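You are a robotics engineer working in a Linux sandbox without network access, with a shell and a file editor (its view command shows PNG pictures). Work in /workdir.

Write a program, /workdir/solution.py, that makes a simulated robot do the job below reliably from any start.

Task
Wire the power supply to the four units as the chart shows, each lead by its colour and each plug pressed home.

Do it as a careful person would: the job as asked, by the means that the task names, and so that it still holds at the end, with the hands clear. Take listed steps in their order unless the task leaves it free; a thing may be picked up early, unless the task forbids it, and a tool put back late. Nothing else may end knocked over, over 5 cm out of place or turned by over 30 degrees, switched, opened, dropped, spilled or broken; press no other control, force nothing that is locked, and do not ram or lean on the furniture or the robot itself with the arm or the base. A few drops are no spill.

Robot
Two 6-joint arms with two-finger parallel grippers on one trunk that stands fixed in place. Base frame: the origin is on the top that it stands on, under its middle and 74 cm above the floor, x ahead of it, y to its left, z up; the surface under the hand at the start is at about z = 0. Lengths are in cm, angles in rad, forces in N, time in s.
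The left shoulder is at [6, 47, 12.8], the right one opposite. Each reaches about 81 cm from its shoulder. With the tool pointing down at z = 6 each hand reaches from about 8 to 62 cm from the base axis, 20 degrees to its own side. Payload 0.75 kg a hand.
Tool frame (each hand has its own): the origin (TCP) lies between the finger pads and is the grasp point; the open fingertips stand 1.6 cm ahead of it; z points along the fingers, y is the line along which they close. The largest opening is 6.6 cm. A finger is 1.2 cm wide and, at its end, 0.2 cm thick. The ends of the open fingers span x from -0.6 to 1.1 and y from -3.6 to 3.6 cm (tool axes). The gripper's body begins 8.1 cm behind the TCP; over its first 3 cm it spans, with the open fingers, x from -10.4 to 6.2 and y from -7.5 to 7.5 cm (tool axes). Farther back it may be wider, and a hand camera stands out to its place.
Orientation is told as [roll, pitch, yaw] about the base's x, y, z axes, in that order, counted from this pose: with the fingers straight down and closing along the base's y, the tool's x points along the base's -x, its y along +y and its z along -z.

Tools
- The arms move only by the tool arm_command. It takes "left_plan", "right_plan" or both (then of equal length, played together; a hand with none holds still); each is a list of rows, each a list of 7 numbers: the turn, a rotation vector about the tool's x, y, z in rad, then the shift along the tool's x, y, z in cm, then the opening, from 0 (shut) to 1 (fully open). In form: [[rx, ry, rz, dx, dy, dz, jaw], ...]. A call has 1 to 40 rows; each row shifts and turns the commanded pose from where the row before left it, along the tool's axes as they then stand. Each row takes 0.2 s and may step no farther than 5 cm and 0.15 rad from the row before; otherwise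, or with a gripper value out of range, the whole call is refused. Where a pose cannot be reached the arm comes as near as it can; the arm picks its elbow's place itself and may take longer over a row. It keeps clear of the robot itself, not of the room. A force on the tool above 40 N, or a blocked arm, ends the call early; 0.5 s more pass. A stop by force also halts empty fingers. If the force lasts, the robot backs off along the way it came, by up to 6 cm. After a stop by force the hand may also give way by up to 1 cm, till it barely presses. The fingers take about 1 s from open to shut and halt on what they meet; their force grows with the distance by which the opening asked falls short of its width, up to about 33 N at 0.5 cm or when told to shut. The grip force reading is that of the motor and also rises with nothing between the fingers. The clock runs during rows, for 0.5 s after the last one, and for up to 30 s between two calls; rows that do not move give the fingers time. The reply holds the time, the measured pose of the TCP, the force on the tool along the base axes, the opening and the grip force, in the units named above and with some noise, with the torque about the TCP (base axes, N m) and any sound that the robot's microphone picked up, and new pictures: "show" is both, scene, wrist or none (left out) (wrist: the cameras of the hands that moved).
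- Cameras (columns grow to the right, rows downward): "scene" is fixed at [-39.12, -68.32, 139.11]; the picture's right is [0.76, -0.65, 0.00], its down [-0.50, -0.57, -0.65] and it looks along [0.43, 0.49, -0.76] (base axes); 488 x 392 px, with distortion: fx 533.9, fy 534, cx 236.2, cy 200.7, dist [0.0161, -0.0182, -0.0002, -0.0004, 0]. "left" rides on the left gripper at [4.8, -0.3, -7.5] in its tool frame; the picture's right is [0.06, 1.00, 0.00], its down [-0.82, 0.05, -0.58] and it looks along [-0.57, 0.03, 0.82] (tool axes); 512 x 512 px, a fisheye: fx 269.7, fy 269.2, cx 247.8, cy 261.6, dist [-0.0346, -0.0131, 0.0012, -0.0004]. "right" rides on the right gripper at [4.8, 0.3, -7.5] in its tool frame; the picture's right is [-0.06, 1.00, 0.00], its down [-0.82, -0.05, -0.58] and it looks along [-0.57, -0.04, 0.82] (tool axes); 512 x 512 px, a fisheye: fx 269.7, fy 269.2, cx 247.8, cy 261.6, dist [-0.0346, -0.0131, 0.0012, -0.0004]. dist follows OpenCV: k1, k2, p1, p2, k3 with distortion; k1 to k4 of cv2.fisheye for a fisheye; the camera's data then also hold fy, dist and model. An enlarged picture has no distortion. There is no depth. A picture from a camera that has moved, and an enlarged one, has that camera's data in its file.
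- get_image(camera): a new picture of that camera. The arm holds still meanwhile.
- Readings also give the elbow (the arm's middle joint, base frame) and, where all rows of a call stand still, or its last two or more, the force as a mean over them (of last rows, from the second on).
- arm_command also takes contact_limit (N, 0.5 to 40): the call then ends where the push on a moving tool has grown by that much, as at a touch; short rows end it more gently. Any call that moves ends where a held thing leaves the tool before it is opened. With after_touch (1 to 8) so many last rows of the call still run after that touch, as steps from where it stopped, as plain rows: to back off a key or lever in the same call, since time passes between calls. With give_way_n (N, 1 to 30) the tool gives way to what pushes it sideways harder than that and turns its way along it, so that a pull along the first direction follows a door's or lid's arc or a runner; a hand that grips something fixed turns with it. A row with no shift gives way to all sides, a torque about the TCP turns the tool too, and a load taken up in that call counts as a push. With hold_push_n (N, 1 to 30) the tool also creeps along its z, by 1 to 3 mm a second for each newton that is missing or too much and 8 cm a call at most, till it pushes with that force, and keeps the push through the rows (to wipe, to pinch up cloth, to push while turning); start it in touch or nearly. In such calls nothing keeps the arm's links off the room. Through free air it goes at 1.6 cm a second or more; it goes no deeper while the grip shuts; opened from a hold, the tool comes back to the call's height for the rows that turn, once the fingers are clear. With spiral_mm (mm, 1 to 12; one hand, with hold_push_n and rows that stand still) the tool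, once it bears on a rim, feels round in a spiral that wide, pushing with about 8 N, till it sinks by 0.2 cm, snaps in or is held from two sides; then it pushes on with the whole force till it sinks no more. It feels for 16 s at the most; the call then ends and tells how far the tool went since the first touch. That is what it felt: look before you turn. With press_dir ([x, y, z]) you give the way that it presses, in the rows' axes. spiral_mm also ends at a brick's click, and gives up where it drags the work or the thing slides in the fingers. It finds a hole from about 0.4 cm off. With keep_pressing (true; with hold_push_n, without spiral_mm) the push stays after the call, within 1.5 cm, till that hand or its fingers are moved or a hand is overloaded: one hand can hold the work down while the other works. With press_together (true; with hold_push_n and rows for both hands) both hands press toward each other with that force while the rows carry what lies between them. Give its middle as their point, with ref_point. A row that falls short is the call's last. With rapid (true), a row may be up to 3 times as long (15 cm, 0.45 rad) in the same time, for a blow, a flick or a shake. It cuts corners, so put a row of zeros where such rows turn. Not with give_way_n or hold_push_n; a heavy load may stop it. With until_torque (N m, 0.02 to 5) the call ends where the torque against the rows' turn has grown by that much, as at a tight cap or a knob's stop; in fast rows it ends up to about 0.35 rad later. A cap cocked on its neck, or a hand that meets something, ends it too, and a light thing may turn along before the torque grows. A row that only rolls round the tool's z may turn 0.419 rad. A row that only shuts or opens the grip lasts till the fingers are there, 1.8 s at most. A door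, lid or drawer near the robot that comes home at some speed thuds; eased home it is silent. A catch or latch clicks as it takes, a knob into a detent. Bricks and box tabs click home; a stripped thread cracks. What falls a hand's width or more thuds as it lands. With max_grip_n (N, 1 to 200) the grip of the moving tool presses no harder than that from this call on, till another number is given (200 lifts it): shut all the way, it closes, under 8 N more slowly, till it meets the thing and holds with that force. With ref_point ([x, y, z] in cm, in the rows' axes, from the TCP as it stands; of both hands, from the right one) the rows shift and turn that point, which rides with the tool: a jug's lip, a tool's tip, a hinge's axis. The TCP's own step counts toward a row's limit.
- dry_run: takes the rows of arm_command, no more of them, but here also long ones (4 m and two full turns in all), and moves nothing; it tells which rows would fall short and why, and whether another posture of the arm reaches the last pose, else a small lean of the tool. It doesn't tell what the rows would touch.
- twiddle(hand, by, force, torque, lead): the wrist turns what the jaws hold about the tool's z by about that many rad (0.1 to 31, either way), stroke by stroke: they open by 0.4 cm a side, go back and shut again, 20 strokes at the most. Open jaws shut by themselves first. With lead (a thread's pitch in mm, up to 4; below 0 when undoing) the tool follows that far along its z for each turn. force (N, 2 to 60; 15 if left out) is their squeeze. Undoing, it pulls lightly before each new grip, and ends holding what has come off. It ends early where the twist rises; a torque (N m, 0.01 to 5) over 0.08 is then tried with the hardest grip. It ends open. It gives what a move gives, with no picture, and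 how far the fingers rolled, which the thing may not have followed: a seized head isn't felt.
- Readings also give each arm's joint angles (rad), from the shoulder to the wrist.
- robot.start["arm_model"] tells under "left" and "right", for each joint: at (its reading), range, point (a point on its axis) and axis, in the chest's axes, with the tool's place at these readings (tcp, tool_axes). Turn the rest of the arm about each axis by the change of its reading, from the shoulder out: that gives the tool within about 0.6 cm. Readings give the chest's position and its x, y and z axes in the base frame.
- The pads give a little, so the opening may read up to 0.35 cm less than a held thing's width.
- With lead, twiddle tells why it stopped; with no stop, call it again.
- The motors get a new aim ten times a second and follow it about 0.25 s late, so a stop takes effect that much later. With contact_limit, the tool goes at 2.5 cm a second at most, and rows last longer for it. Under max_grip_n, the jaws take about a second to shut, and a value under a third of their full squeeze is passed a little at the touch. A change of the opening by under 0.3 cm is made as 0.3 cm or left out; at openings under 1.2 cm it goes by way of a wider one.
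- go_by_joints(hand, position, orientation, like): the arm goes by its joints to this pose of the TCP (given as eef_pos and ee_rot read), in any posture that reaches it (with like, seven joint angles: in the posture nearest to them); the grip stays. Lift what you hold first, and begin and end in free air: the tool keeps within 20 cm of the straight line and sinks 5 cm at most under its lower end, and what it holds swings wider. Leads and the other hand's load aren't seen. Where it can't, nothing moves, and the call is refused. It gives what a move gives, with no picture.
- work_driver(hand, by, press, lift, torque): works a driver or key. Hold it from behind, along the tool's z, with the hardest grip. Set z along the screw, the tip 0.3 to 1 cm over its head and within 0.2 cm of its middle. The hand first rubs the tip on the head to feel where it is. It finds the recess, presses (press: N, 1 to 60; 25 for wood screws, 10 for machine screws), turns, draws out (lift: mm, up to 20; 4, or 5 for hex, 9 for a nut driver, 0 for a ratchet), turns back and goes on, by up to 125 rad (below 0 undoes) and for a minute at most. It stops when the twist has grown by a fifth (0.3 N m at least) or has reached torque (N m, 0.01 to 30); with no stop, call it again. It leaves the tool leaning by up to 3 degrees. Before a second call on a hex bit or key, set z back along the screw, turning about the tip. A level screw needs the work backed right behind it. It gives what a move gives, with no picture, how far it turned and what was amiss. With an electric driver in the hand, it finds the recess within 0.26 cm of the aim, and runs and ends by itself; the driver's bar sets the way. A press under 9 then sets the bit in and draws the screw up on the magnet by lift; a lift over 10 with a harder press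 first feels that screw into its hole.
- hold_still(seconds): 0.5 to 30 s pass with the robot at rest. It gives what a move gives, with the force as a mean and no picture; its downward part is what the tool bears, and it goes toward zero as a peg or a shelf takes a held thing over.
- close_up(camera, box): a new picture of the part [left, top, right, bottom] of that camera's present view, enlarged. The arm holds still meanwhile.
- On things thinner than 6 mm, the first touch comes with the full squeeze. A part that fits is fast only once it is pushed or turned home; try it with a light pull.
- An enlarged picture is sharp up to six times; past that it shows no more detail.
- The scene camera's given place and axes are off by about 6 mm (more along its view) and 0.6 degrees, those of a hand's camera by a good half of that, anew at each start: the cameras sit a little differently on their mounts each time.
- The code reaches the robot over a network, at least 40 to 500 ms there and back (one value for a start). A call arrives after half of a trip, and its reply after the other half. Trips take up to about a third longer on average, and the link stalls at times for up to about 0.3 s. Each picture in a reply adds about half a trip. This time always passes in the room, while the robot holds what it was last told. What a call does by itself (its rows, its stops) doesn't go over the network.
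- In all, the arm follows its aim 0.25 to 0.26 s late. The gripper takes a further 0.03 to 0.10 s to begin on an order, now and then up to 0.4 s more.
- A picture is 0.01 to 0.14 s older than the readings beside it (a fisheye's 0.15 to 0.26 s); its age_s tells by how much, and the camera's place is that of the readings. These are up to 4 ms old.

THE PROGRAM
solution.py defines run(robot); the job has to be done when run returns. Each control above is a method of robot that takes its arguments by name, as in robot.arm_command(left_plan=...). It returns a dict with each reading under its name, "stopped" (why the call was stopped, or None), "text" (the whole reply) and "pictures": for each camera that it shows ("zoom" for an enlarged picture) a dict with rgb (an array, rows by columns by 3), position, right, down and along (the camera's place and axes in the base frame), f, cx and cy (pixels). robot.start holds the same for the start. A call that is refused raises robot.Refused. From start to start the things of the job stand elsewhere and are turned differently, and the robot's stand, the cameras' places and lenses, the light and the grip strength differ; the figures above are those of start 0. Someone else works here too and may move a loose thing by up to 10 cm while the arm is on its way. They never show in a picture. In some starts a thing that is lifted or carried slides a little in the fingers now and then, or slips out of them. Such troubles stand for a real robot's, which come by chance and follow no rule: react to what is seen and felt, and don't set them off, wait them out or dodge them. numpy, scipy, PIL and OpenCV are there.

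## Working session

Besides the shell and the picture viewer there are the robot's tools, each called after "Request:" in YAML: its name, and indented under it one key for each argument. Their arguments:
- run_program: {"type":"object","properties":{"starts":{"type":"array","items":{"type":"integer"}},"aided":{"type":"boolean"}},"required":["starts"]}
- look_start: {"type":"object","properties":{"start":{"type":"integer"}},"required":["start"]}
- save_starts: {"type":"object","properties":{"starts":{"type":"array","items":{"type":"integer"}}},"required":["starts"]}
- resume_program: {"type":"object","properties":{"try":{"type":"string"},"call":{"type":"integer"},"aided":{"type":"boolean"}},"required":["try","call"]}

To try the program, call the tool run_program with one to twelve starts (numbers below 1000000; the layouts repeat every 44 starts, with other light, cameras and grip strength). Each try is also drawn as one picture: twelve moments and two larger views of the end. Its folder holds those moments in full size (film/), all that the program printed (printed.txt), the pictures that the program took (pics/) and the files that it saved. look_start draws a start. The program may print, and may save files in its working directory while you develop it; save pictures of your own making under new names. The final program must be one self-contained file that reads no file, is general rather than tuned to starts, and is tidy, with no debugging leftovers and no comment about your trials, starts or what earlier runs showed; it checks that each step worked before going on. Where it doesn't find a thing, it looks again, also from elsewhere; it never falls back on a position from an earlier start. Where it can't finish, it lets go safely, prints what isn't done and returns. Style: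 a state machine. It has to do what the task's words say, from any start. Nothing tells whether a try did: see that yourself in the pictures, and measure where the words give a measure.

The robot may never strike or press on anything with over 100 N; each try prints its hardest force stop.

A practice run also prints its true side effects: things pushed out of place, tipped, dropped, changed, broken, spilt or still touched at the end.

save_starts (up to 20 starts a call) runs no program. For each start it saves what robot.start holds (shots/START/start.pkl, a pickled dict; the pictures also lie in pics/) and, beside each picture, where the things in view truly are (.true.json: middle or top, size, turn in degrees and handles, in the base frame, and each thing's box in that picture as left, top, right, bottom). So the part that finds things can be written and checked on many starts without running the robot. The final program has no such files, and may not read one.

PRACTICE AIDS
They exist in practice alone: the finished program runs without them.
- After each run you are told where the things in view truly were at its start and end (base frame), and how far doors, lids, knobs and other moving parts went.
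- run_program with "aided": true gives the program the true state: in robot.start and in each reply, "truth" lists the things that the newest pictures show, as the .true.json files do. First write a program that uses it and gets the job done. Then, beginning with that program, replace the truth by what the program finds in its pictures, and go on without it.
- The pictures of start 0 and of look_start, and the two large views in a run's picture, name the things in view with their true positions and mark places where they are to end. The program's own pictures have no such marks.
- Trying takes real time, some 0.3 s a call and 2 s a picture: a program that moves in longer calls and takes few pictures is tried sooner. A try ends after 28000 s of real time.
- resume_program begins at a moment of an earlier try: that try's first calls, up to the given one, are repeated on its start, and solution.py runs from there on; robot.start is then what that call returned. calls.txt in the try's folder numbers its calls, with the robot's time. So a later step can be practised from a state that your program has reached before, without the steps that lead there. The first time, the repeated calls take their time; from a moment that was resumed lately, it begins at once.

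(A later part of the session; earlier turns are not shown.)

View /workdir/runs/057_start31/film.png

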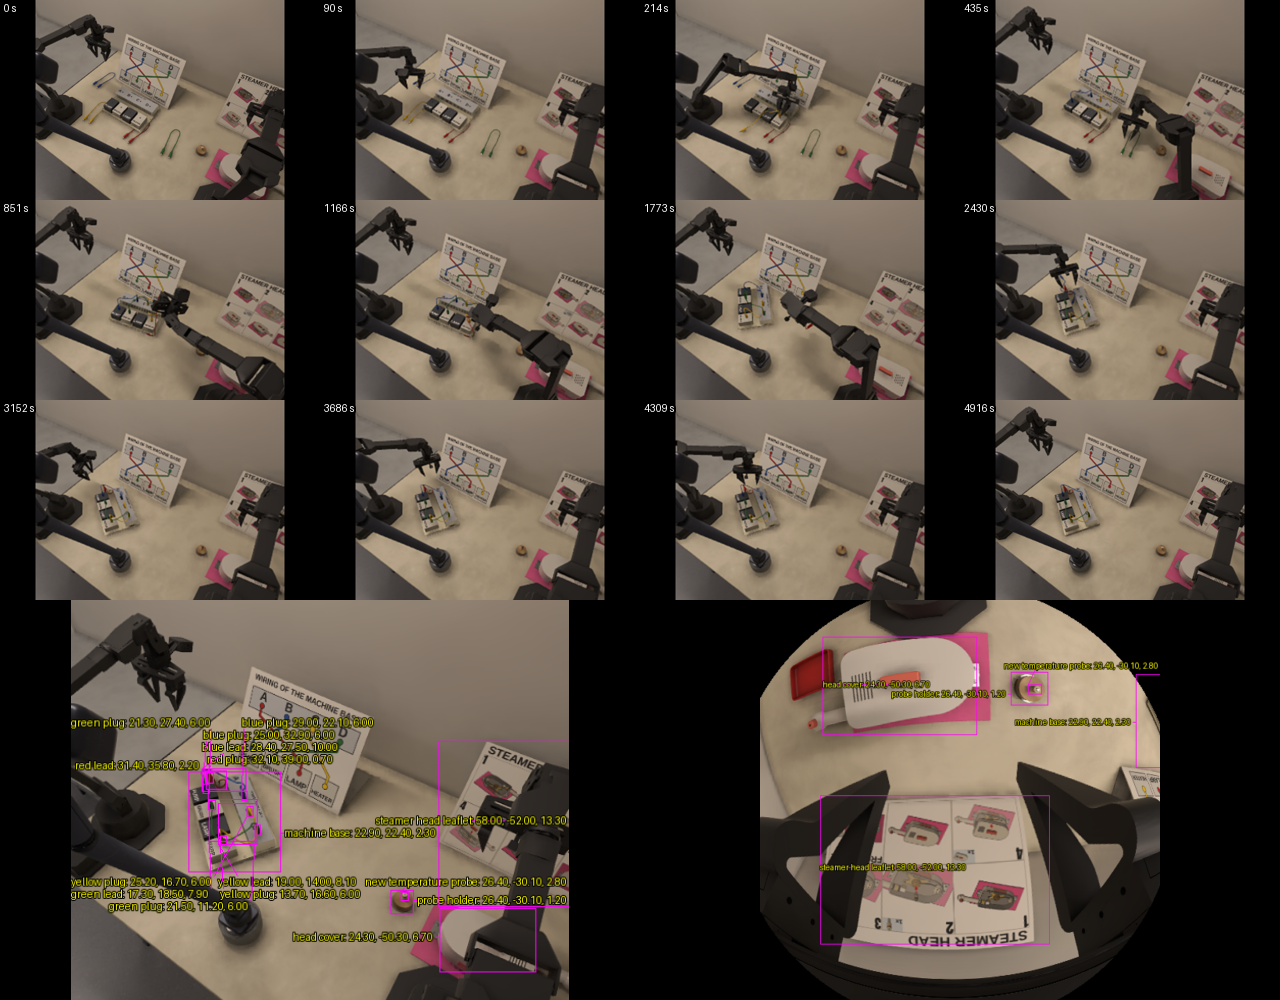

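```bash
cd /workdir && cat src/80_job.py
```

```text
# ---------------------------------------------------------------- the job

class State(Enum):
    FIND_BASE = auto()
    CALIBRATE = auto()
    READ_CHART = auto()
    SURVEY = auto()
    CHOOSE_LEAD = auto()
    FIND_PLUGS = auto()
    CHECK_CORD = auto()
    MAKE_PLAN = auto()
    PLAN_TUG = auto()
    PICK = auto()
    PINCH_CORD = auto()
    RAISE_BASE = auto()
    RELAY = auto()
    LOWER_BASE = auto()
    PIVOT = auto()
    CARRY = auto()
    INSERT = auto()
    PRESS = auto()
    RELEASE = auto()
    INSPECT = auto()
    FREE_CORD = auto()
    REGRIP = auto()
    VERIFY = auto()
    RECOVER = auto()
    FINISH = auto()


LOW_HOVER, ENTRY_DEPTH, HOME_GAP = 1.5, 0.22, 0.14
TOUCH_FORCE, ENTRY_FORCE, PRESS_FORCE, RAKE_FORCE, MOST_FORCE = 10.0, 13.0, 23.0, 27.0, 32.0
ROUNDS_PER_LEAD, ROUNDS_PER_SOCKET, MOST_SETBACKS = 24, 4, 50

# Where the pin feels for the hole: along the fingers and across them, from the place aimed at.
PECKS = ((0, 0), (0.28, 0), (-0.28, 0), (0, 0.22), (0, -0.22), (0.55, 0), (-0.55, 0))
# A plug that leans jams, so one that sticks is rocked by these steps along the fingers under a growing push.
ROCKING = (0.0, 0.4, -0.8, 1.1, -1.4, 0.7)
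# A plug's height is best judged from near and low down. The ways of looking: distance, the hand's pitches, and cost.
INSPECTIONS = ((18.5, (-38, -25), 0.0), (24.0, (-25, 64), 3.0))


def backed(pose, distance):
    return pose.shifted(-distance * pose.R[:, 2])


def outward(side):
    return np.array([1.0, 1.0 if side == "left" else -1.0, 1.0])


class Job:
    """The state machine. Each state's method checks its own work and returns the next state."""

    def __init__(self, robot):
        self.cell = Cell(robot)
        self.room, self.calibration = self.cell.room, self.cell.calibration
        self.arm = self.wiring = self.colour = self.tactics = self.plan = None
        self.number = self.seat = self.mouth = self.hold_on_base = None
        self.unhooked, self.failed_grasps, self.cord_in_way = set(), [], False
        self.unchecked, self.snapped, self.confirmed, self.verified = [], set(), set(), False
        self.base_found, self.calibrated, self.surveyed = False, set(), False
        self.hints = {colour: [] for colour in HUES}
        self.rounds = Counter()

    def run(self):
        state = State.FIND_BASE
        while state is not None:
            try:
                state = getattr(self, state.name.lower())()
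            except (Setback, self.cell.robot.Refused) as setback:
                print(f"{state.name}: {setback}")
                if isinstance(setback, Snag) and self.arm is not None and self.arm.held is not None:
                    self._doubt_twin()
                self.rounds["setbacks"] += 1
                fallback = State.RECOVER if self.rounds["setbacks"] < MOST_SETBACKS else State.FINISH
                state = None if state is State.FINISH else fallback

    # ------------------------------------------------------------ helpers

    def _park(self, arm):
        pose = Pose(tool_axes(0.0), outward(arm.side) * [30.0, 44.0, 30.0])
        if norm(arm.tool().p - pose.p) > 3:
            arm.travel(pose, FULL_OPENING)

    def _use(self, side):
        """Hands the work to that arm, with the other one out of its way."""
        if self.arm is not self.cell.arms[side]:
            self._park(self.cell.arms[side].other)
            self.arm = self.cell.arms[side]
        return self.arm

    def _nearest_arm(self, point):
        def distance(arm):
            return norm((point - arm.kinematics.shoulder)[:2]) - (10 if arm is self.arm else 0)

        return self._use(min(self.cell.arms.values(), key=distance).side)

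    def _finder(self, views, colour=None):
        return PlugFinder(views, colour or self.colour, self.calibration.base())

    def _open_sockets(self, colour):
        return [number for number in self.wiring[colour] if number not in self.room.seated]

    def _plausible(self, plug):
        """Rules out what floats in the air, unless it is very plain to see."""
        resting = plug.centre[2] < 3.2 or plug.score > 0.8 and self.room.to_base(plug.centre) < 2.5
        return plug.score > 0.7 and (resting or plug.score > 0.88 and self.room.to_base(plug.centre) < 10)

    def _stands_in(self, plug, number):
        """What is found near a seated plug is that plug itself, unless it is plainly seen to lie on its side."""
        apart = number not in self.room.seated or abs(plug.axis[2]) < 0.5 and plug.score > 0.85
        return norm(plug.centre - self.room.home(number).at(-0.3)) < (1.2 if apart else 3.5)

    def _doubt(self, number):
        self.confirmed.discard(number)
        self.unchecked += [] if number in self.unchecked else [number]

    def _doubt_twin(self):
        """A pull on the cord may have drawn the lead's seated plug out a little, so that one is pressed again."""
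        for number in set(self.wiring[self.colour]) & set(self.room.seated):
            self.snapped.discard(number)
            self.rounds[number] = 0
            self._doubt(number)

    def _note_plugs(self, views):
        """Brings the room's plugs up to date with the views; returns the loose ones that they show, by colour."""
        room, shown = self.room, {}

        def off_the_chart(point):
            return room.to_chart(np.linspace([view.pose.p for view in views], point, 30)).min() > 0.4

        for colour, sockets in self.wiring.items():
            finder = self._finder(views, colour)
            found = list(filter(self._plausible, finder.search(off_the_chart))) if self._open_sockets(colour) else []
            for number in sockets:
                standing = [plug for plug in found if self._stands_in(plug, number)]
                found = [plug for plug in found if plug not in standing]
                if standing and number not in room.seated:
                    room.seated[number] = colour
                    self._doubt(number)
            wanted = len(self._open_sockets(colour))
            shown[colour] = found[:wanted]
            kept = [plug for plug in room.loose[colour] if not finder.would_show(plug)]
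            if colour != self.colour:
                found = [plug for plug in found if all(norm(plug.centre - old.centre) > 2.5 for old in kept)]
            kept = [plug for plug in kept if all(norm(plug.centre - new.centre) > 2.5 for new in found)]
            known = found + kept if colour == self.colour else sorted(found + kept, key=lambda plug: -plug.score)
            room.loose[colour] = known[:wanted]
        return shown

    # ------------------------------------------------------------ getting to know the place

    def find_base(self):
        arms = self.cell.arms.values()
        self.base_found = self.rounds["setbacks"] == 0 and any(
            self.cell.find_base(arm, self.cell.first_picture(arm)) for arm in arms)
        for place, arm in itertools.product(([24.0, 24.0, 30.0], [32.0, 12.0, 28.0]), arms):
            if not self.base_found:
                start = arm.tool()
                arm.nudge(UP * max(0.0, place[2] - start.p[2]), stride=3.0)
                arm.glide([Pose(tool_axes(0.0), outward(arm.side) * place)], FULL_OPENING)
                self.base_found = self.cell.find_base(arm, self.cell.picture(arm))
        return State.CALIBRATE if self.base_found else State.FINISH

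    def calibrate(self):
        """Sights the base from the most telling poses till each camera's place on its hand is known."""
        for side in ("right", "left"):
            arm, sightings = self._use(side), 0
            for _ in range(7):
                if side in self.calibrated:
                    break
                targets = self.calibration.base()([[x, 0.0, TOP] for x in (0.0, -7.0 * outward(side)[1])])
                viewpoints = [pair for target in targets
                              for pair in self.cell.viewpoints(arm, target, 21.0, pitches=(35, 0, -35))]
                view = self.cell.visit(arm, [(0.3 * cost + 3 * np.log(self.calibration.doubt(side, pose)), pose)
                                             for cost, pose in viewpoints])
                sightings += view is not None and view.marks > 0
                if sightings >= 3 and self.calibration.doubt(side) < 0.13 or sightings >= 5:
                    self.calibrated.add(side)
            if sightings >= 3:
                self.calibrated.add(side)
            if side not in self.calibrated:
                raise Setback(f"the {side} camera does not make out the base")
        return State.READ_CHART

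    def read_chart(self):
        arm, views = self._use("left"), []
        for x, distance in ((0, 34), (10, 30), (-10, 30), (18, 28), (-16, 28), (5, 40)):
            target = self.calibration.base()([x, 21.0, 11.0])
            facing = self.calibration.base().R[:, 1]
            viewpoints = self.cell.viewpoints(arm, target, distance, pitches=(-20, -35))
            view = self.cell.visit(arm, [(cost + 6 * angle_between(pose.R[:2, 2], facing[:2]), pose)
                                         for cost, pose in viewpoints])
            views += [] if view is None else [view]
            chart = find_chart(views)
            if chart is not None and wiring_of(chart[1]) is not None:
                self.room.chart, self.wiring = chart[0], wiring_of(chart[1])
                return State.SURVEY
        raise Setback("the chart cannot be read")

    def survey(self):
        for x in (24.0, -26.0):
            target = self.calibration.base()([x, -8.0, 0.0])
            self._note_plugs(self.cell.look_round(self._nearest_arm(target), target, 32.0))
        self.surveyed = True
        return State.CHOOSE_LEAD

    # ------------------------------------------------------------ one plug after another

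    def _may_be_hooked(self, colour):
        """Whether the lead lies so that its cord could run round one of the base's feet, and would tear if pulled."""
        plugs = self.room.loose[colour]
        if colour in self.unhooked or len(self._open_sockets(colour)) < 2:
            return False
        return len(plugs) < 2 or self.room.foot_within(cord_between(*plugs), 3.5) is not None

    def choose_lead(self):
        """Hooked leads are freed first. Then come those of the inner supply sockets, the hardest to get at later."""
        if self.cell.heard.pop("pop", 0) or self.cell.strained:
            self.cell.strained = False
            for number in self.room.seated:
                self._doubt(number)
        if self.unchecked:
            return State.INSPECT
        waiting = [colour for colour in HUES if self._open_sockets(colour) and self.rounds[colour] < ROUNDS_PER_LEAD]
        if not waiting:
            return State.VERIFY

        def rank(colour):
            x = SOCKETS[self.wiring[colour][0], 0]
            return self.rounds[colour] // 8, colour in self.unhooked, len(self._open_sockets(colour)), abs(x), -x

        self.unhooked.update(colour for colour in HUES if not self._may_be_hooked(colour))
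        self.colour = min(waiting, key=rank)
        self.rounds[self.colour] += 1
        self.verified = False
        return State.FIND_PLUGS

    def find_plugs(self):
        known = self.room.loose[self.colour]
        places = ([np.mean([plug.centre for plug in known], axis=0)] if known else []) + self.hints[self.colour]
        sweep = self.calibration.base()([(x, y, 0.0) for x in (0, -20, 20, -36, 34) for y in (-14, 4)])
        for number in set(self.wiring[self.colour]) & set(self.room.seated):
            sweep = self.room.socket(number) * [1, 1, 0] + np.vstack([TOP * UP, 15 * level(np.arange(6) * np.pi / 3)])
        if places:
            sweep = sweep[np.argsort(norm(sweep - places[0], axis=1))]
        for target in places + list(sweep):
            for _ in range(2):
                shown = self._note_plugs(self.cell.look_round(self._nearest_arm(target), target, 22.0))[self.colour]
                if self.unchecked:
                    return State.INSPECT
                if not shown:
                    break
                middle = np.mean([plug.centre for plug in shown], axis=0)
                if norm(middle - target) > 10:
                    target = middle
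                elif self._may_be_hooked(self.colour):
                    return State.CHECK_CORD
                else:
                    just_freed = self.plan is not None and self.plan.lift is not None
                    return State.MAKE_PLAN if just_freed or self.colour in self.unhooked else State.CHOOSE_LEAD
        raise Setback(f"no loose {self.colour} plug is to be seen")

    def _trace_cord(self):
        """For each loose plug of the lead, the cord's run from it, which points are seen twice and which lie apart."""
        room, colour, known = self.room, self.colour, self.room.loose[self.colour]
        target = np.mean([plug.at(RELIEF_END - 4) for plug in known], axis=0)
        views = self.cell.look_round(self._nearest_arm(target), target, 24.0, count=3)
        if not views:
            raise Setback(f"the {colour} cord is out of the cameras' sight")
        self._note_plugs(views)
        room.loose[colour] = room.loose[colour] or known
        tracer = CordTracer(views, colour, self.calibration.base())
        for plug in room.loose[colour]:
            run, sightings = tracer.trace(plug, room.twin(colour, plug))
            yield plug, run, sightings > 1, tracer.solitary(run)

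    def _misses_near(self, plan, within_turn):
        offsets = [plan.grasp.pose.offset_to(pose) for pose in self.failed_grasps]
        return sum(norm(offset[:3]) < 2.0 and norm(offset[3:]) < within_turn for offset in offsets)

    def _adopt(self, plans):
        """Takes the cheapest plan, shunning grasps that have failed; returns whether there is one."""
        plans = [plan for plan in plans if self._misses_near(plan, np.pi) < 3]
        self.plan = min(plans, key=lambda plan: plan.cost + 4 * self._misses_near(plan, 0.4), default=None)
        return self.plan is not None

    def check_cord(self):
        """Follows the cord and, if it runs round a foot under the base's plate, plans how to free it."""
        room, colour = self.room, self.colour
        _, run, sure, _ = next(self._trace_cord())
        if sure.mean() < 0.35 and len(room.loose[colour]) == 2:
            run = cord_between(*room.loose[colour])
        foot = room.foot_within(run, 1.6)
        if foot is None or room.under_plate(run).sum() < 4:
            self.unhooked.add(colour)
            return State.CHOOSE_LEAD
        self.tactics = Tactics(room, colour, self.wiring[colour], foot)
        if not self._adopt(self.tactics.freeing_plans()):
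            raise Setback(f"the {colour} cord is caught behind a foot of the base")
        return State.PICK

    def make_plan(self):
        """A plug that is awkward to seat as it lies is first taken to a better spot."""
        self.tactics = Tactics(self.room, self.colour, self.wiring[self.colour])
        plans = self.tactics.direct_plans()
< truncated lines 309-512 >
...7))
            if way is not None:
                break
        else:
            raise Setback(f"the {self.colour} plug cannot be seated as it is held")
        if descent is None:
            arm.travel(hover, stride=2.5, way=way)
        else:
            self.hints[self.colour].insert(0, twin.centre)
            arm.travel(descent[0], stride=3.0, rest=5, way=way)
            self._check_hold()
            self.room.loose[self.colour] = [twin]
            arm.glide(descent[1:2], stride=1.0)
            arm.glide(descent[2:] + [hover], stride=1.8)
        self._check_hold()
        self.cell.heard.pop("snap", 0)
        self.cord_in_way = False
        return State.INSERT

    # ------------------------------------------------------------ seating a plug

    def _over(self, place, gap):
        """The tool's pose with the held plug upright and its pin's tip that far above place."""
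        return seating_pose(self.arm.held, Plug(place + (PIN_TIP + gap) * UP, -UP), self.seat.R)

    def _cord_at_mouth(self, views):
        """The side on which a cord seems to lie right by the socket's mouth; None if there is none."""
        plugs = {self.colour: self.room.home(self.number)} if self.number in self.room.seated else {}
        tracers = [CordTracer(views, colour, self.calibration.base(), plugs.get(colour)) for colour in HUES]
        misfit, side = min((tracer.passing(self.room.socket(self.number)) for tracer in tracers), key=by_cost)
        return side if misfit < 0.3 else None

    def _look_at_base(self):
        """A view that shows where the base now stands; the hand draws back till it has one."""
        for _ in range(3):
            view = self.cell.look(self.arm)
            if view.marks:
                return view
            self.arm.feel(3.0 * UP - 1.5 * self.seat.R[:, 2])
        raise Setback(f"socket {SOCKET_NAMES[self.number]} is not to be seen")

    def _take_sight(self, view):
        """Notes where the socket's mouth is by the arm's own reckoning, and looks at the held plug."""
        self.mouth = self.arm.reckoning(view)(self.room.socket(self.number))
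        self.cord_in_way |= self._cord_at_mouth([view]) is not None
        return self._sight_held(view)

    def _take_aim(self):
        """Comes down to hover over the socket, till two looks in a row agree on the pin."""
        arm = self.arm
        for _ in range(3):
            if not arm.planner.allows(self._over(self.mouth, -HOME_DEPTH), arm.opening()):
                raise Setback(f"the {self.colour} plug has turned too far in the fingers")
            arm.steer(self._over(self.mouth, LOW_HOVER), stride=2.0)
            self._check_hold()
            before = arm.held
            if self._take_sight(self.cell.look(arm)) < 0.35:
                arm.held = Plug((before.centre + arm.held.centre) / 2, before.axis + arm.held.axis)
                return
        if self.rounds["aims"] > 1:
            raise Setback(f"it is not to be seen how the {self.colour} plug sits in the fingers")

    def _peck(self, place):
        """Lowers the pin onto place, steering as it goes; returns the height at which a light push leaves its tip."""
        arm, over = self.arm, self._over(place, 0.0)
        for gap in (0.7, 0.4, 0.25, 0.25, 0.2, 0.2):
            off = arm.tool().offset_to(over.shifted(gap * UP))
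            miss = arm.plug().tip - place
            if miss[2] < 0.45 and norm(miss[:2]) < 0.09:
                break
            arm.nudge(0.75 * (gap * UP - miss), 0.75 * off[3:] * (gap > 0.3))
        arm.bear_down(over, ENTRY_FORCE, over.p[2] - 2 * ENTRY_DEPTH)
        return arm.plug().tip[2]

    def insert(self):
        arm, felt = self.arm, []
        self.rounds["aims"] += 1
        if self.rounds["aims"] > 3:
            raise Setback(f"the {self.colour} plug does not go into socket {SOCKET_NAMES[self.number]}")
        self._take_sight(self._look_at_base())
        if norm((arm.plug().tip - self.mouth)[:2]) > 2.5:
            return State.CARRY
        self._take_aim()
        closing = self.seat.R[:, 1]
        for ahead, aside in PECKS[:3 if self.rounds["aims"] == 1 else None]:
            place = self.mouth + ahead * np.cross(closing, UP) + aside * closing
            place[2] = max(felt, default=place[2])
            felt.append(self._peck(place))
            if felt[-1] < place[2] - ENTRY_DEPTH or self.cell.heard["snap"]:
                self.mouth = place
                return State.PRESS
            arm.relax()
            arm.nudge(1.0 * UP)
        arm.nudge(2.0 * UP)
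        return State.INSERT

    def press(self):
        """Pushes the plug down till it has snapped home and sinks no more, or else slips in the fingers.

        If the pin seems to have missed the hole, a light pull tells whether it has."""
        arm, over, heard = self.arm, self._over(self.mouth, 0.0), self.cell.heard
        home = over.p[2] - HOME_DEPTH
        try:
            arm.bear_down(over, PRESS_FORCE, home - 0.3)
            for step, sway in enumerate(ROCKING):
                gap = arm.tool().p[2] - home
                at_rest = not arm.sinking and (gap < 0.07 and arm.push() > PRESS_FORCE + 2 or step > 2)
                if (at_rest or gap < -0.5) if heard["snap"] else gap < -0.3:
                    break
                arm.lean(np.clip(MOST_FORCE - arm.push(), 0, 3.0), np.r_[sway * cord_side(over.R), 0, 0, 0])
        except Setback as setback:
            print(f"PRESS: {setback}")
        arm.relax()
        if not heard["snap"] and np.isfinite(self._take_sight(self.cell.look(arm))) and arm.holds_plug():
            miss = arm.plug().tip - self.mouth
            if (miss[2] > -ENTRY_DEPTH or norm(miss[:2]) > 1.2) and arm.comes_free():
                return State.INSERT
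        return State.RELEASE

    def release(self):
        """A plug that was not heard to snap home, or may stand on a cord, is to be inspected."""
        self.room.seated[self.number] = self.colour
        self.room.tried_spots = []
        self._doubt(self.number)
        if self.cell.heard.pop("snap", 0):
            self.snapped.add(self.number)
            if not self.cord_in_way:
                self.unchecked.remove(self.number)
                self.confirmed.add(self.number)
        self.arm.let_go()
        return State.CHOOSE_LEAD

    def _sight_seated(self, view):
        """The plug that stands in the socket as an enlarged picture shows it; None if it shows none."""
        home = self.room.home(self.number)
        finder = self._finder([self.cell.close_up(self.arm, view, home.at(-0.4), 2.8)])
        seen = finder.fit(Guesses([home, Plug(home.at(-0.4), -UP)], np.diag([0.08, 0.08, 0.5]), 0.15, PIN_TIP))
        if seen.score < 0.6:
            return None
        seen = finder.sharpen(seen)
        sight, miss = seen.at(BODY_FRONT) - view.pose.p, home.centre - seen.at(BODY_FRONT)
        shift = sight * (miss[:2] @ sight[:2]) / (sight[:2] @ sight[:2])
        seen = seen.moved(Pose(p=shift))
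        stands = angle_between(seen.axis, -UP) < rad(30) and seen.at(BODY_FRONT)[2] > TOP - 0.6
        return seen if stands and norm((miss - shift)[:2]) < 0.4 and norm(shift) < 1.5 else None

    def _views_of(self, plug):
        """Views of the plug from the side that also show the base's print: from here if that will do, then others."""
        arm, lines = self.arm, []
        camera = arm.tool() @ self.calibration.mount(arm.side)
        line = plug.centre - camera.p
        if norm(line) < 30 and 0.25 < -unit(line)[2] < 0.8 and angle_between(line, camera.R[:, 2]) < rad(40):
            lines.append(line)
            yield self.cell.look(arm)
        for _ in range(3):
            arm = self._nearest_arm(plug.centre)
            view = self.cell.visit(arm, [
                (cost + toll, pose) for distance, pitches, toll in INSPECTIONS
                for cost, pose in self.cell.viewpoints(arm, plug.centre, distance, taken=lines, pitches=pitches)])
            if view is not None:
                lines.append(plug.centre - view.pose.p)
                yield view

    def inspect(self):
        """Looks, from as many sides as it takes, whether a plug stands in its socket with its shoulder on the top."""
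        number = self.number = min(self.unchecked, key=lambda n: norm(self.room.socket(n) - self.arm.tool().p))
        self.colour, self.cord_in_way, excesses = self.room.seated[number], False, []
        for view in self._views_of(self.room.home(number)):
            plug = self._sight_seated(view) if view.marks else None
            if plug is not None:
                trust = 1.0 if plug.score > 0.88 and norm(plug.centre - view.pose.p) < 21 else 0.25
                excesses.append(trust * (plug.at(BODY_FRONT)[2] - TOP - HOME_GAP))
            self.cord_in_way |= self._cord_at_mouth([view]) is not None
            if abs(sum(excesses)) > 0.05:
                break
        self.unchecked.remove(number)
        if not excesses:
            del self.room.seated[number]
            self.snapped.discard(number)
            self.hints[self.colour].insert(0, self.room.socket(number))
        elif sum(excesses) < 0 and (number in self.snapped or self.rounds[number]):
            self.confirmed.add(number)
        elif self.rounds[number] < ROUNDS_PER_SOCKET:
            self.rounds[number] += 1
            self.verified = False
            self._doubt(number)
            return State.FREE_CORD if self.cord_in_way else State.REGRIP
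        return State.CHOOSE_LEAD

    def free_cord(self):
        """Rakes a cord out from under the plug's shoulder; the fingertips just clear the top, or they would stick."""
        mouth = self.room.socket(self.number)
        views = self.cell.look_round(self._nearest_arm(mouth), mouth, 22.0)
        toward = self._cord_at_mouth(views) if views else None
        options = [] if toward is None else [(cost + 2 * (arm is not self.arm), arm.side, pose, way)
                                             for arm in self.cell.arms.values()
                                             for cost, pose, way in arm.planner.rakes(self.number, toward)]
        if options:
            _, side, pose, way = min(options, key=by_cost)
            start = self._come_near(self._use(side), pose, PINCH_OPENING)
            self.arm.grip(NARROW_OPENING)
            for ahead in (0.0, 0.0, 0.7, 1.4, 2.1, 2.7, 3.3, 3.3):
                self.arm.steer(start.shifted(ahead * way + 0.1 * UP), 0.8)
                if norm(self.arm.force()) > RAKE_FORCE:
                    break
            self.arm.let_go()
        return State.REGRIP

    def regrip(self):
        """Takes a plug that stands proud by its strain relief, where the fingers cannot slide down it."""
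        options = []
        for arm, held in itertools.product(self.cell.arms.values(), map(held_by_relief, SEATING_ANGLES[:4])):
            costs, R, p = arm.planner.seatings(self.number, held)
            costs += 2 * (arm is not self.arm) + 0.5 * norm(rotvec_of(R @ arm.tool().R.T), axis=1)
            options.append((costs.min(), arm.side, held, Pose(R[costs.argmin()], p[costs.argmin()])))
        cost, side, held, self.seat = min(options, key=by_cost)
        if np.isinf(cost):
            raise Setback(f"the plug in socket {SOCKET_NAMES[self.number]} is out of the hands' reach")
        arm = self._use(side)
        arm.travel(backed(self.seat.shifted(0.5 * UP), APPROACH), PINCH_OPENING)
        for gaps in ((3.0,), (1.2, 0.3, 0.0), (0.0, 0.0)):
            view = self.cell.look(arm)
            plug = self._sight_seated(view)
            if plug is None:
                raise Setback(f"the plug in socket {SOCKET_NAMES[self.number]} is not to be seen")
            self.mouth, relief = arm.reckoning(view)([self.room.socket(self.number), plug.at(RELIEF_GRIP)])
            for gap in gaps:
                arm.steer(backed(Pose(self.seat.R, relief - self.seat.R @ held.at(RELIEF_GRIP)), gap), 0.85)
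        arm.grip(0.0)
        if arm.opening() < 0.35:
            raise Setback(f"the fingers missed the plug in socket {SOCKET_NAMES[self.number]}")
        arm.held = Plug(arm.tool().local(relief) * [1, 0, 1] - RELIEF_GRIP * held.axis, held.axis)
        return State.PRESS

    # ------------------------------------------------------------ ending

    def verify(self):
        """Looks over the finished wiring, and has each plug inspected that does not show where it belongs."""
        if self.verified:
            return State.FINISH
        self.verified = True
        middle = self.calibration.base()(TOP * UP)
        views = self.cell.look_round(self._nearest_arm(middle), middle, 32.0)
        for number, colour in self.room.seated.items():
            body = self.room.home(number).at(np.array([-0.9, 0.0, 0.9]))
            if not any(np.all(view.sample(view.colour_depth(colour), view.pixels(body), -9) > 0) for view in views):
                self._doubt(number)
        return State.CHOOSE_LEAD

    def _clear_hand(self):
        """Lets down what the working hand still holds, and takes the hand away from the work."""
        arm = self.arm
        if arm.held is not None and arm.holds():
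            arm.feel(-arm.planner.drop(arm.tool(), arm.opening(), arm.held) * UP)
        if arm.tool().p[2] < 12 or arm.jaw == 0:
            arm.let_go()

    def recover(self):
        """Frees the hands, laying down what they hold, and takes up the work where it stands."""
        arm = self.arm
        if arm is None:
            return State.CALIBRATE if self.base_found else State.FIND_BASE
        if arm.held is not None:
            self.hints[self.colour].insert(0, arm.tool().p * [1, 1, 0])
            self.rounds["rescues"] += 1
            if arm.holds() and self.rounds["rescues"] < 3 and self.plan.lift is None and not self.cell.heard["pop"] \
                    and arm.comes_free():
                spot = self.tactics.resting_place(arm.side, arm.plug(), grasp_angle(arm.held), self.plan.overhang)[1]
                self.plan = self.plan._replace(socket=None, spot=spot)
                if spot is not None:
                    return State.RELAY
        self._clear_hand()
        if self.hold_on_base is not None:
            return State.LOWER_BASE
        if len(self.calibrated) < 2:
            return State.CALIBRATE
        if self.wiring is None:
            return State.READ_CHART
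        return State.CHOOSE_LEAD if self.surveyed else State.SURVEY

    def finish(self):
        for number, name in enumerate(SOCKET_NAMES):
            if number not in self.confirmed:
                print(f"Not done: socket {name} has no plug that is seen to be home.")
        if self.arm is not None and self.arm.jaw == 0:
            self._clear_hand()
        if self.hold_on_base is not None:
            self.lower_base()
        for arm in self.cell.arms.values() if self.base_found else ():
            self._park(arm)
        return None


def run(robot):
    Job(robot).run()
```

```bash
cd /workdir && ls runs/057_start31/pics | wc -l && ls runs/057_start31/pics | head -20 && ls runs/057_start31/film && awk '$2>430 && $2<900' runs/057_start31/calls.txt | awk '{print $1, $2, $4}' | (head -3; tail -3) && grep -v -E "s (arm_command|get_image)$" runs/057_start31/calls.txt | head -40; cat runs/057_start31/pics/$(ls runs/057_start31/pics | grep json | sed -n 20p)
```

```text
1992
000_left.json
000_left.png
000_right.json
000_right.png
000_scene.json
000_scene.png
004_right.json
004_right.png
006_right.json
006_right.png
009_right.json
009_right.png
011_right.json
011_right.png
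014_right.json
014_right.png
018_left.json
018_left.png
021_left.json
021_left.png
00_0s.png
01_90s.png
02_214s.png
03_435s.png
04_851s.png
05_1166s.png
06_1773s.png
07_2430s.png
08_3152s.png
09_3686s.png
10_4309s.png
11_4916s.png
287 435.4 arm_command
288 435.6 get_image
289 437.3 arm_command
55 117.2 s close_up
76 154.7 s close_up
79 156.6 s close_up
103 191.7 s close_up
106 193.6 s close_up
109 195.6 s close_up
116 209.5 s close_up
119 211.3 s close_up
150 250.5 s close_up
155 259.8 s close_up
158 261.7 s close_up
184 298.2 s close_up
187 300.2 s close_up
194 314.3 s close_up
197 316.2 s close_up
227 356.1 s close_up
233 360.4 s close_up
236 362.3 s close_up
239 364.3 s close_up
257 387.4 s close_up
262 395.6 s close_up
265 397.6 s close_up
295 441.2 s close_up
298 443.0 s close_up
301 444.9 s close_up
308 461.7 s close_up
311 463.6 s close_up
339 510.7 s close_up
344 520.5 s close_up
347 522.5 s close_up
376 565.5 s close_up
379 567.5 s close_up
382 569.4 s close_up
447 695.0 s close_up
450 696.9 s close_up
453 698.8 s close_up
475 737.8 s close_up
478 739.8 s close_up
481 741.7 s close_up
488 747.6 s close_up
{"position": [16.18, 30.15, 23.77], "right": [0.8182, 0.567, 0.0955], "down": [0.5298, -0.8079, 0.2582], "along": [0.2236, -0.1607, -0.9614], "f": 269.7, "cx": 247.8, "cy": 261.6, "fy": 269.2, "dist": [-0.0346, -0.0131, 0.0012, -0.0004], "model": "fisheye", "age_s": 0.196}
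```

```bash
cd /workdir && sed -n 305,515p src/80_job.py
```

```text
    def make_plan(self):
        """A plug that is awkward to seat as it lies is first taken to a better spot."""
        self.tactics = Tactics(self.room, self.colour, self.wiring[self.colour])
        plans = self.tactics.direct_plans()
        if not self._adopt(plans) or self.plan.cost > 3 * RELAY_COST:
            plans += self.tactics.pivoting_plans() + self.tactics.relay_plans()
        return State.PICK if self._adopt(plans) else State.PLAN_TUG

    def plan_tug(self):
        """A plug that the fingers cannot get round is to be moved by its cord."""
        if not self._adopt([plan for plug, run, sure, apart in self._trace_cord()
                            for plan in self.tactics.tugging_plans(plug, run, sure & apart)]):
            self.failed_grasps.clear()
            raise Setback(f"the {self.colour} lead is out of the hands' reach")
        return State.PINCH_CORD

    def _sight_loose(self, plug, enlarged):
        """The plug as the hand's camera now shows it; it may have moved, as the hand pushes its cord."""
        view, twin = self.cell.picture(self.arm), self.room.twin(self.colour, self.plan.plug)
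        finder = self._finder([view]).without(twin)
        seen = finder.fit(Guesses([plug], np.diag([1.0, 1.0, 0.25]), 0.3))
        if seen.score < 0.8:
            seen = max([seen] + finder.search(lambda point: norm(point - plug.centre) < 7),
                       key=lambda other: other.score - 0.06 * abs(other.centre[2] - plug.centre[2]))
        if enlarged:
            finder = self._finder([self.cell.close_up(self.arm, view, seen.centre, 2.8)]).without(twin)
            seen = finder.sharpen(finder.fit(Guesses([seen], 0.6, 0.2)))
        if seen.score < 0.7 or angle_between(seen.axis, self.plan.plug.axis) > 0.7:
            raise Setback(f"the {self.colour} plug is not where it was")
        return seen.settled(view.pose.p)

    def _adapted(self, grasp, plug):
        """That grasp of the plug as it now lies, at another angle if need be."""
        for change in rad([0, 6, -6, 12, -12, 20, 30]) * np.sign(grasp.angle):
            pose = grasp_pose(plug, grasp.pose.R[:, 1], grasp.angle + change, grasp.opening)
            if self.arm.planner.allows(pose, grasp.opening, self.plan.plug.centre):
                return grasp._replace(pose=pose, angle=grasp.angle + change)
        raise Setback(f"the {self.colour} plug lies too close to something")

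    def _is_round(self, plug, grasp, slack):
        """Whether the fingers stand round the plug as in that grasp, and deep enough, give or take the slack.

        A lead that has taken many rounds has to do with a shallower grasp."""
        tool, deepest = self.arm.tool(), min(bite(plug.moved(grasp.pose.inverse())), 0.65)
        least = 0.0 if self.plan.socket is None else np.interp(self.rounds[self.colour], [4, 7], [0.34, 0.1])
        ahead, aside, _ = np.abs(grasp.pose.local(tool.p))
        return ahead < slack and aside < 0.2 + slack and norm(grasp.pose.offset_to(tool)[3:]) < 0.4 * slack \
            and bite(plug.moved(tool.inverse())) > max((2 - 4 * slack) * deepest, least)

    def _reach_round(self):
        """Steers the open fingers round the planned plug by sight, the more slowly if it moves; returns the plug."""
        arm, plug, grasp = self.arm, self.plan.plug, self.plan.grasp
        gap, strayed, bumps = APPROACH, False, 0
        for stage in range(9):
            before, plug = plug, self._sight_loose(plug, enlarged=gap <= 0)
            grasp = self._adapted(grasp, plug)
            off, pressing = grasp.pose.local(arm.tool().p), arm.has_bumped()
            strayed |= stage > 1 and norm((plug.centre - before.centre)[:2]) > 0.4
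            if gap <= 0 and self._is_round(plug, grasp, 0.45 if stage > 4 or pressing or strayed else 0.3):
                return plug
            bumps += pressing
            if bumps > 1:
                raise Setback(f"the fingers meet something beside the {self.colour} plug")
            if pressing:
                arm.relax()
            restless = norm(plug.centre - before.centre) > 0.6 or abs(off[1]) > grasp.opening / 2 - 0.7
            gaps = (3.0,) if stage == 0 else (1.5,) if pressing or restless and (stage < 4 or abs(off[1]) > 0.6) \
                else (1.2, 0.3, 0.0) if gap > 2 else (0.3, 0.0) if gap > 0 else (-0.1,)
            for gap in gaps:
                arm.steer(backed(grasp.pose, gap), 1.0 if gap > 1 else 0.8)
                if arm.has_bumped():
                    gap = 0.0
                    break
        raise Setback(f"the {self.colour} plug keeps moving away")

    def _take_up(self, held, height):
        """Notes that the planned grasp has come off, and lifts the plug."""
        self.failed_grasps.pop()
        self.arm.held, self.number = held, self.plan.socket
        self.rounds["aims"] = self.rounds["rescues"] = 0
        self.room.loose[self.colour].remove(self.plan.plug)
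        self.hints[self.colour] = [self.plan.plug.centre]
        self.arm.nudge(height * UP, stride=2.0)
        if self.cell.heard["pop"]:
            raise Setback(f"another lead has come up with the {self.colour} one")

    def pick(self):
        self.failed_grasps.append(self.plan.grasp.pose)
        arm = self._use(self.plan.side)
        arm.travel(backed(self.plan.grasp.pose, APPROACH), self.plan.grasp.opening)
        held = self._reach_round().moved(arm.tool().inverse())
        arm.grip(0.0)
        if not arm.holds_plug():
            raise Setback(f"the fingers did not close on the {self.colour} plug alone")
        self._take_up(Plug(held.centre * [1, 0, 1], held.axis * [1, 0, 1]), 4.0)
        self._check_hold()
        if self.plan.spot is None:
            return State.CARRY
        return State.RELAY if self.plan.lift is None else State.RAISE_BASE

    def _come_near(self, arm, pose, opening):
        """Steers the open fingers by sight to just short of pose; returns that pose by the arm's own reckoning."""
        arm.travel(backed(pose, APPROACH), opening)
        goal = arm.reckoning(self.cell.look(arm)) @ pose
        for gap in (4.5, 3.0, 1.5, 0.4):
            arm.steer(backed(goal, gap), 0.9)
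        return goal

    def pinch_cord(self):
        """Takes the cord near the plug, which from then on is taken to stand straight out from the fingers."""
        grasp, overhang = self.plan.grasp, self.plan.overhang
        self.failed_grasps.append(grasp.pose)
        arm = self._use(self.plan.side)
        goal = self._come_near(arm, grasp.pose, grasp.opening)
        arm.bear_down(goal, TOUCH_FORCE, goal.p[2] - 0.1)
        arm.grip(0.0)
        if not arm.holds(thickest=0.7 if overhang < 5 else 0.32):
            raise Setback(f"the fingers did not close on the {self.colour} cord alone")
        axis = np.array([np.sin(grasp.angle), 0.0, np.cos(grasp.angle)])
        self._take_up(Plug(UP + overhang * axis, axis), overhang + 4.0)
        return State.RELAY

    def raise_base(self):
        """The other hand takes one of the units and tilts the base, till the foot is clear of the cord."""
        helper, lift = self.arm.other, self.plan.lift
        self.hold_on_base = self.calibration.base() @ lift.grip
        helper.travel(self.hold_on_base.shifted(APPROACH * UP), UNIT_OPENING)
        for gaps in ((2.5,), (1.6, 1.4, 0.5, 0.0)):
            base = helper.reckoning(self.cell.look(helper)) @ self.calibration.base()
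            for gap in gaps:
                helper.steer((base @ lift.grip).shifted(gap * UP), 0.9)
        helper.grip(0.0)
        self.hold_on_base = helper.aim
        if not helper.holds(5.2, 6.0):
            raise Setback("the fingers did not close on the unit")
        if not helper.heave(base @ lift.tilt @ base.inverse() @ helper.tool()) or not helper.holds(5.2):
            raise Setback("the base does not lift")
        return State.RELAY

    def lower_base(self):
        helper, hold = self.arm.other, self.hold_on_base
        if helper.holds():
            back = helper.aim.offset_to(hold)
            with suppress(Setback):
                helper.nudge(back[:3], back[3:], stride=0.4)
        if helper.tool().p[2] < hold.p[2] + 4:
            helper.relax()
            helper.grip(UNIT_OPENING)
            helper.nudge(APPROACH * UP, stride=2.0)
        self.hold_on_base = None
        self._park(helper)
        return State.FIND_PLUGS

    def _check_hold(self):
        if not self.arm.holds_plug():
            raise Setback(f"the {self.colour} plug has slipped in the fingers")

    def _sight_held(self, view):
        """Finds how the plug sits in the fingers; returns how far the pin is from where it was thought to be."""
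        arm = self.arm
        to_view = arm.reckoning(view).inverse() @ arm.tool()
        guess = arm.held.moved(to_view)
        seen = self._finder([self.cell.close_up(arm, view, guess.at(0.2), 2.8)]).held(guess, to_view)
        if seen is None:
            return np.inf
        arm.held = seen.moved(to_view.inverse())
        return norm(seen.tip - guess.tip)

    def _anchor(self):
        """Where the held plug's cord ends, if that is known."""
        return next((twin.at(RELIEF_END) for twin in self.room.plugs(self.colour)), None)

    def relay(self):
        """Lays the held plug down on the planned spot."""
        arm, spot, overhang = self.arm, self.plan.spot, self.plan.overhang
        turned = turn(UP * heading_of(spot.axis)) @ lying_grasp(grasp_angle(arm.held))[0].R
        pose = seating_pose(arm.held, spot, turned)
        arm.travel(pose.shifted((3.0 + overhang) * UP + 0.5 * overhang * spot.axis), anchor=self._anchor(), stride=2.5)
        for gap in (1.0, 0.15):
            arm.steer(pose.shifted(gap * UP), 0.9)
        if self.plan.socket is not None:
            return State.PIVOT
        self.room.loose[self.colour].append(spot)
        self.room.tried_spots += [spot.centre] if self.hold_on_base is None else []
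        arm.let_go()
        return State.CHOOSE_LEAD if self.hold_on_base is None else State.LOWER_BASE

    def pivot(self):
        """Leans the hand back while the table holds up the plug's tail, which turns the plug between the pads."""
        arm, tool = self.arm, self.arm.tool()
        arm.bear_down(tool, TOUCH_FORCE, tool.p[2] - 1.0)
        arm.swing((angle_between(tool.R[:, 2], -cord_side(tool.R)) - LOWEST_ANGLE) * tool.R[:, 1], arm.held.centre)
        arm.held = Plug(arm.held.centre, lying_grasp(PIVOT_ANGLE)[1].axis)
        arm.relax()
        arm.nudge(4.0 * UP, stride=2.0)
        self._check_hold()
        self._sight_held(self.cell.picture(arm))
        return State.CARRY

    def carry(self):
        """Takes the plug over its socket. A first plug goes high, and its twin is let down on a chosen spot."""
        arm = self.arm
        for _, self.seat, descent, twin in self.tactics.deliveries(arm.side, arm.tool(), arm.held, self.number)[:12:2]:
            hover = self.seat.shifted(HOVER * UP)
            if descent is not None:
                self.room.loose[self.colour] = []
            way = arm.way_to(hover, anchor=self._anchor()) if descent is None \
                else arm.way_to(descent[0], heights=(HANG_HEIGHT, HANG_HEIGHT + 7))
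            if way is not None:
                break
        else:
```

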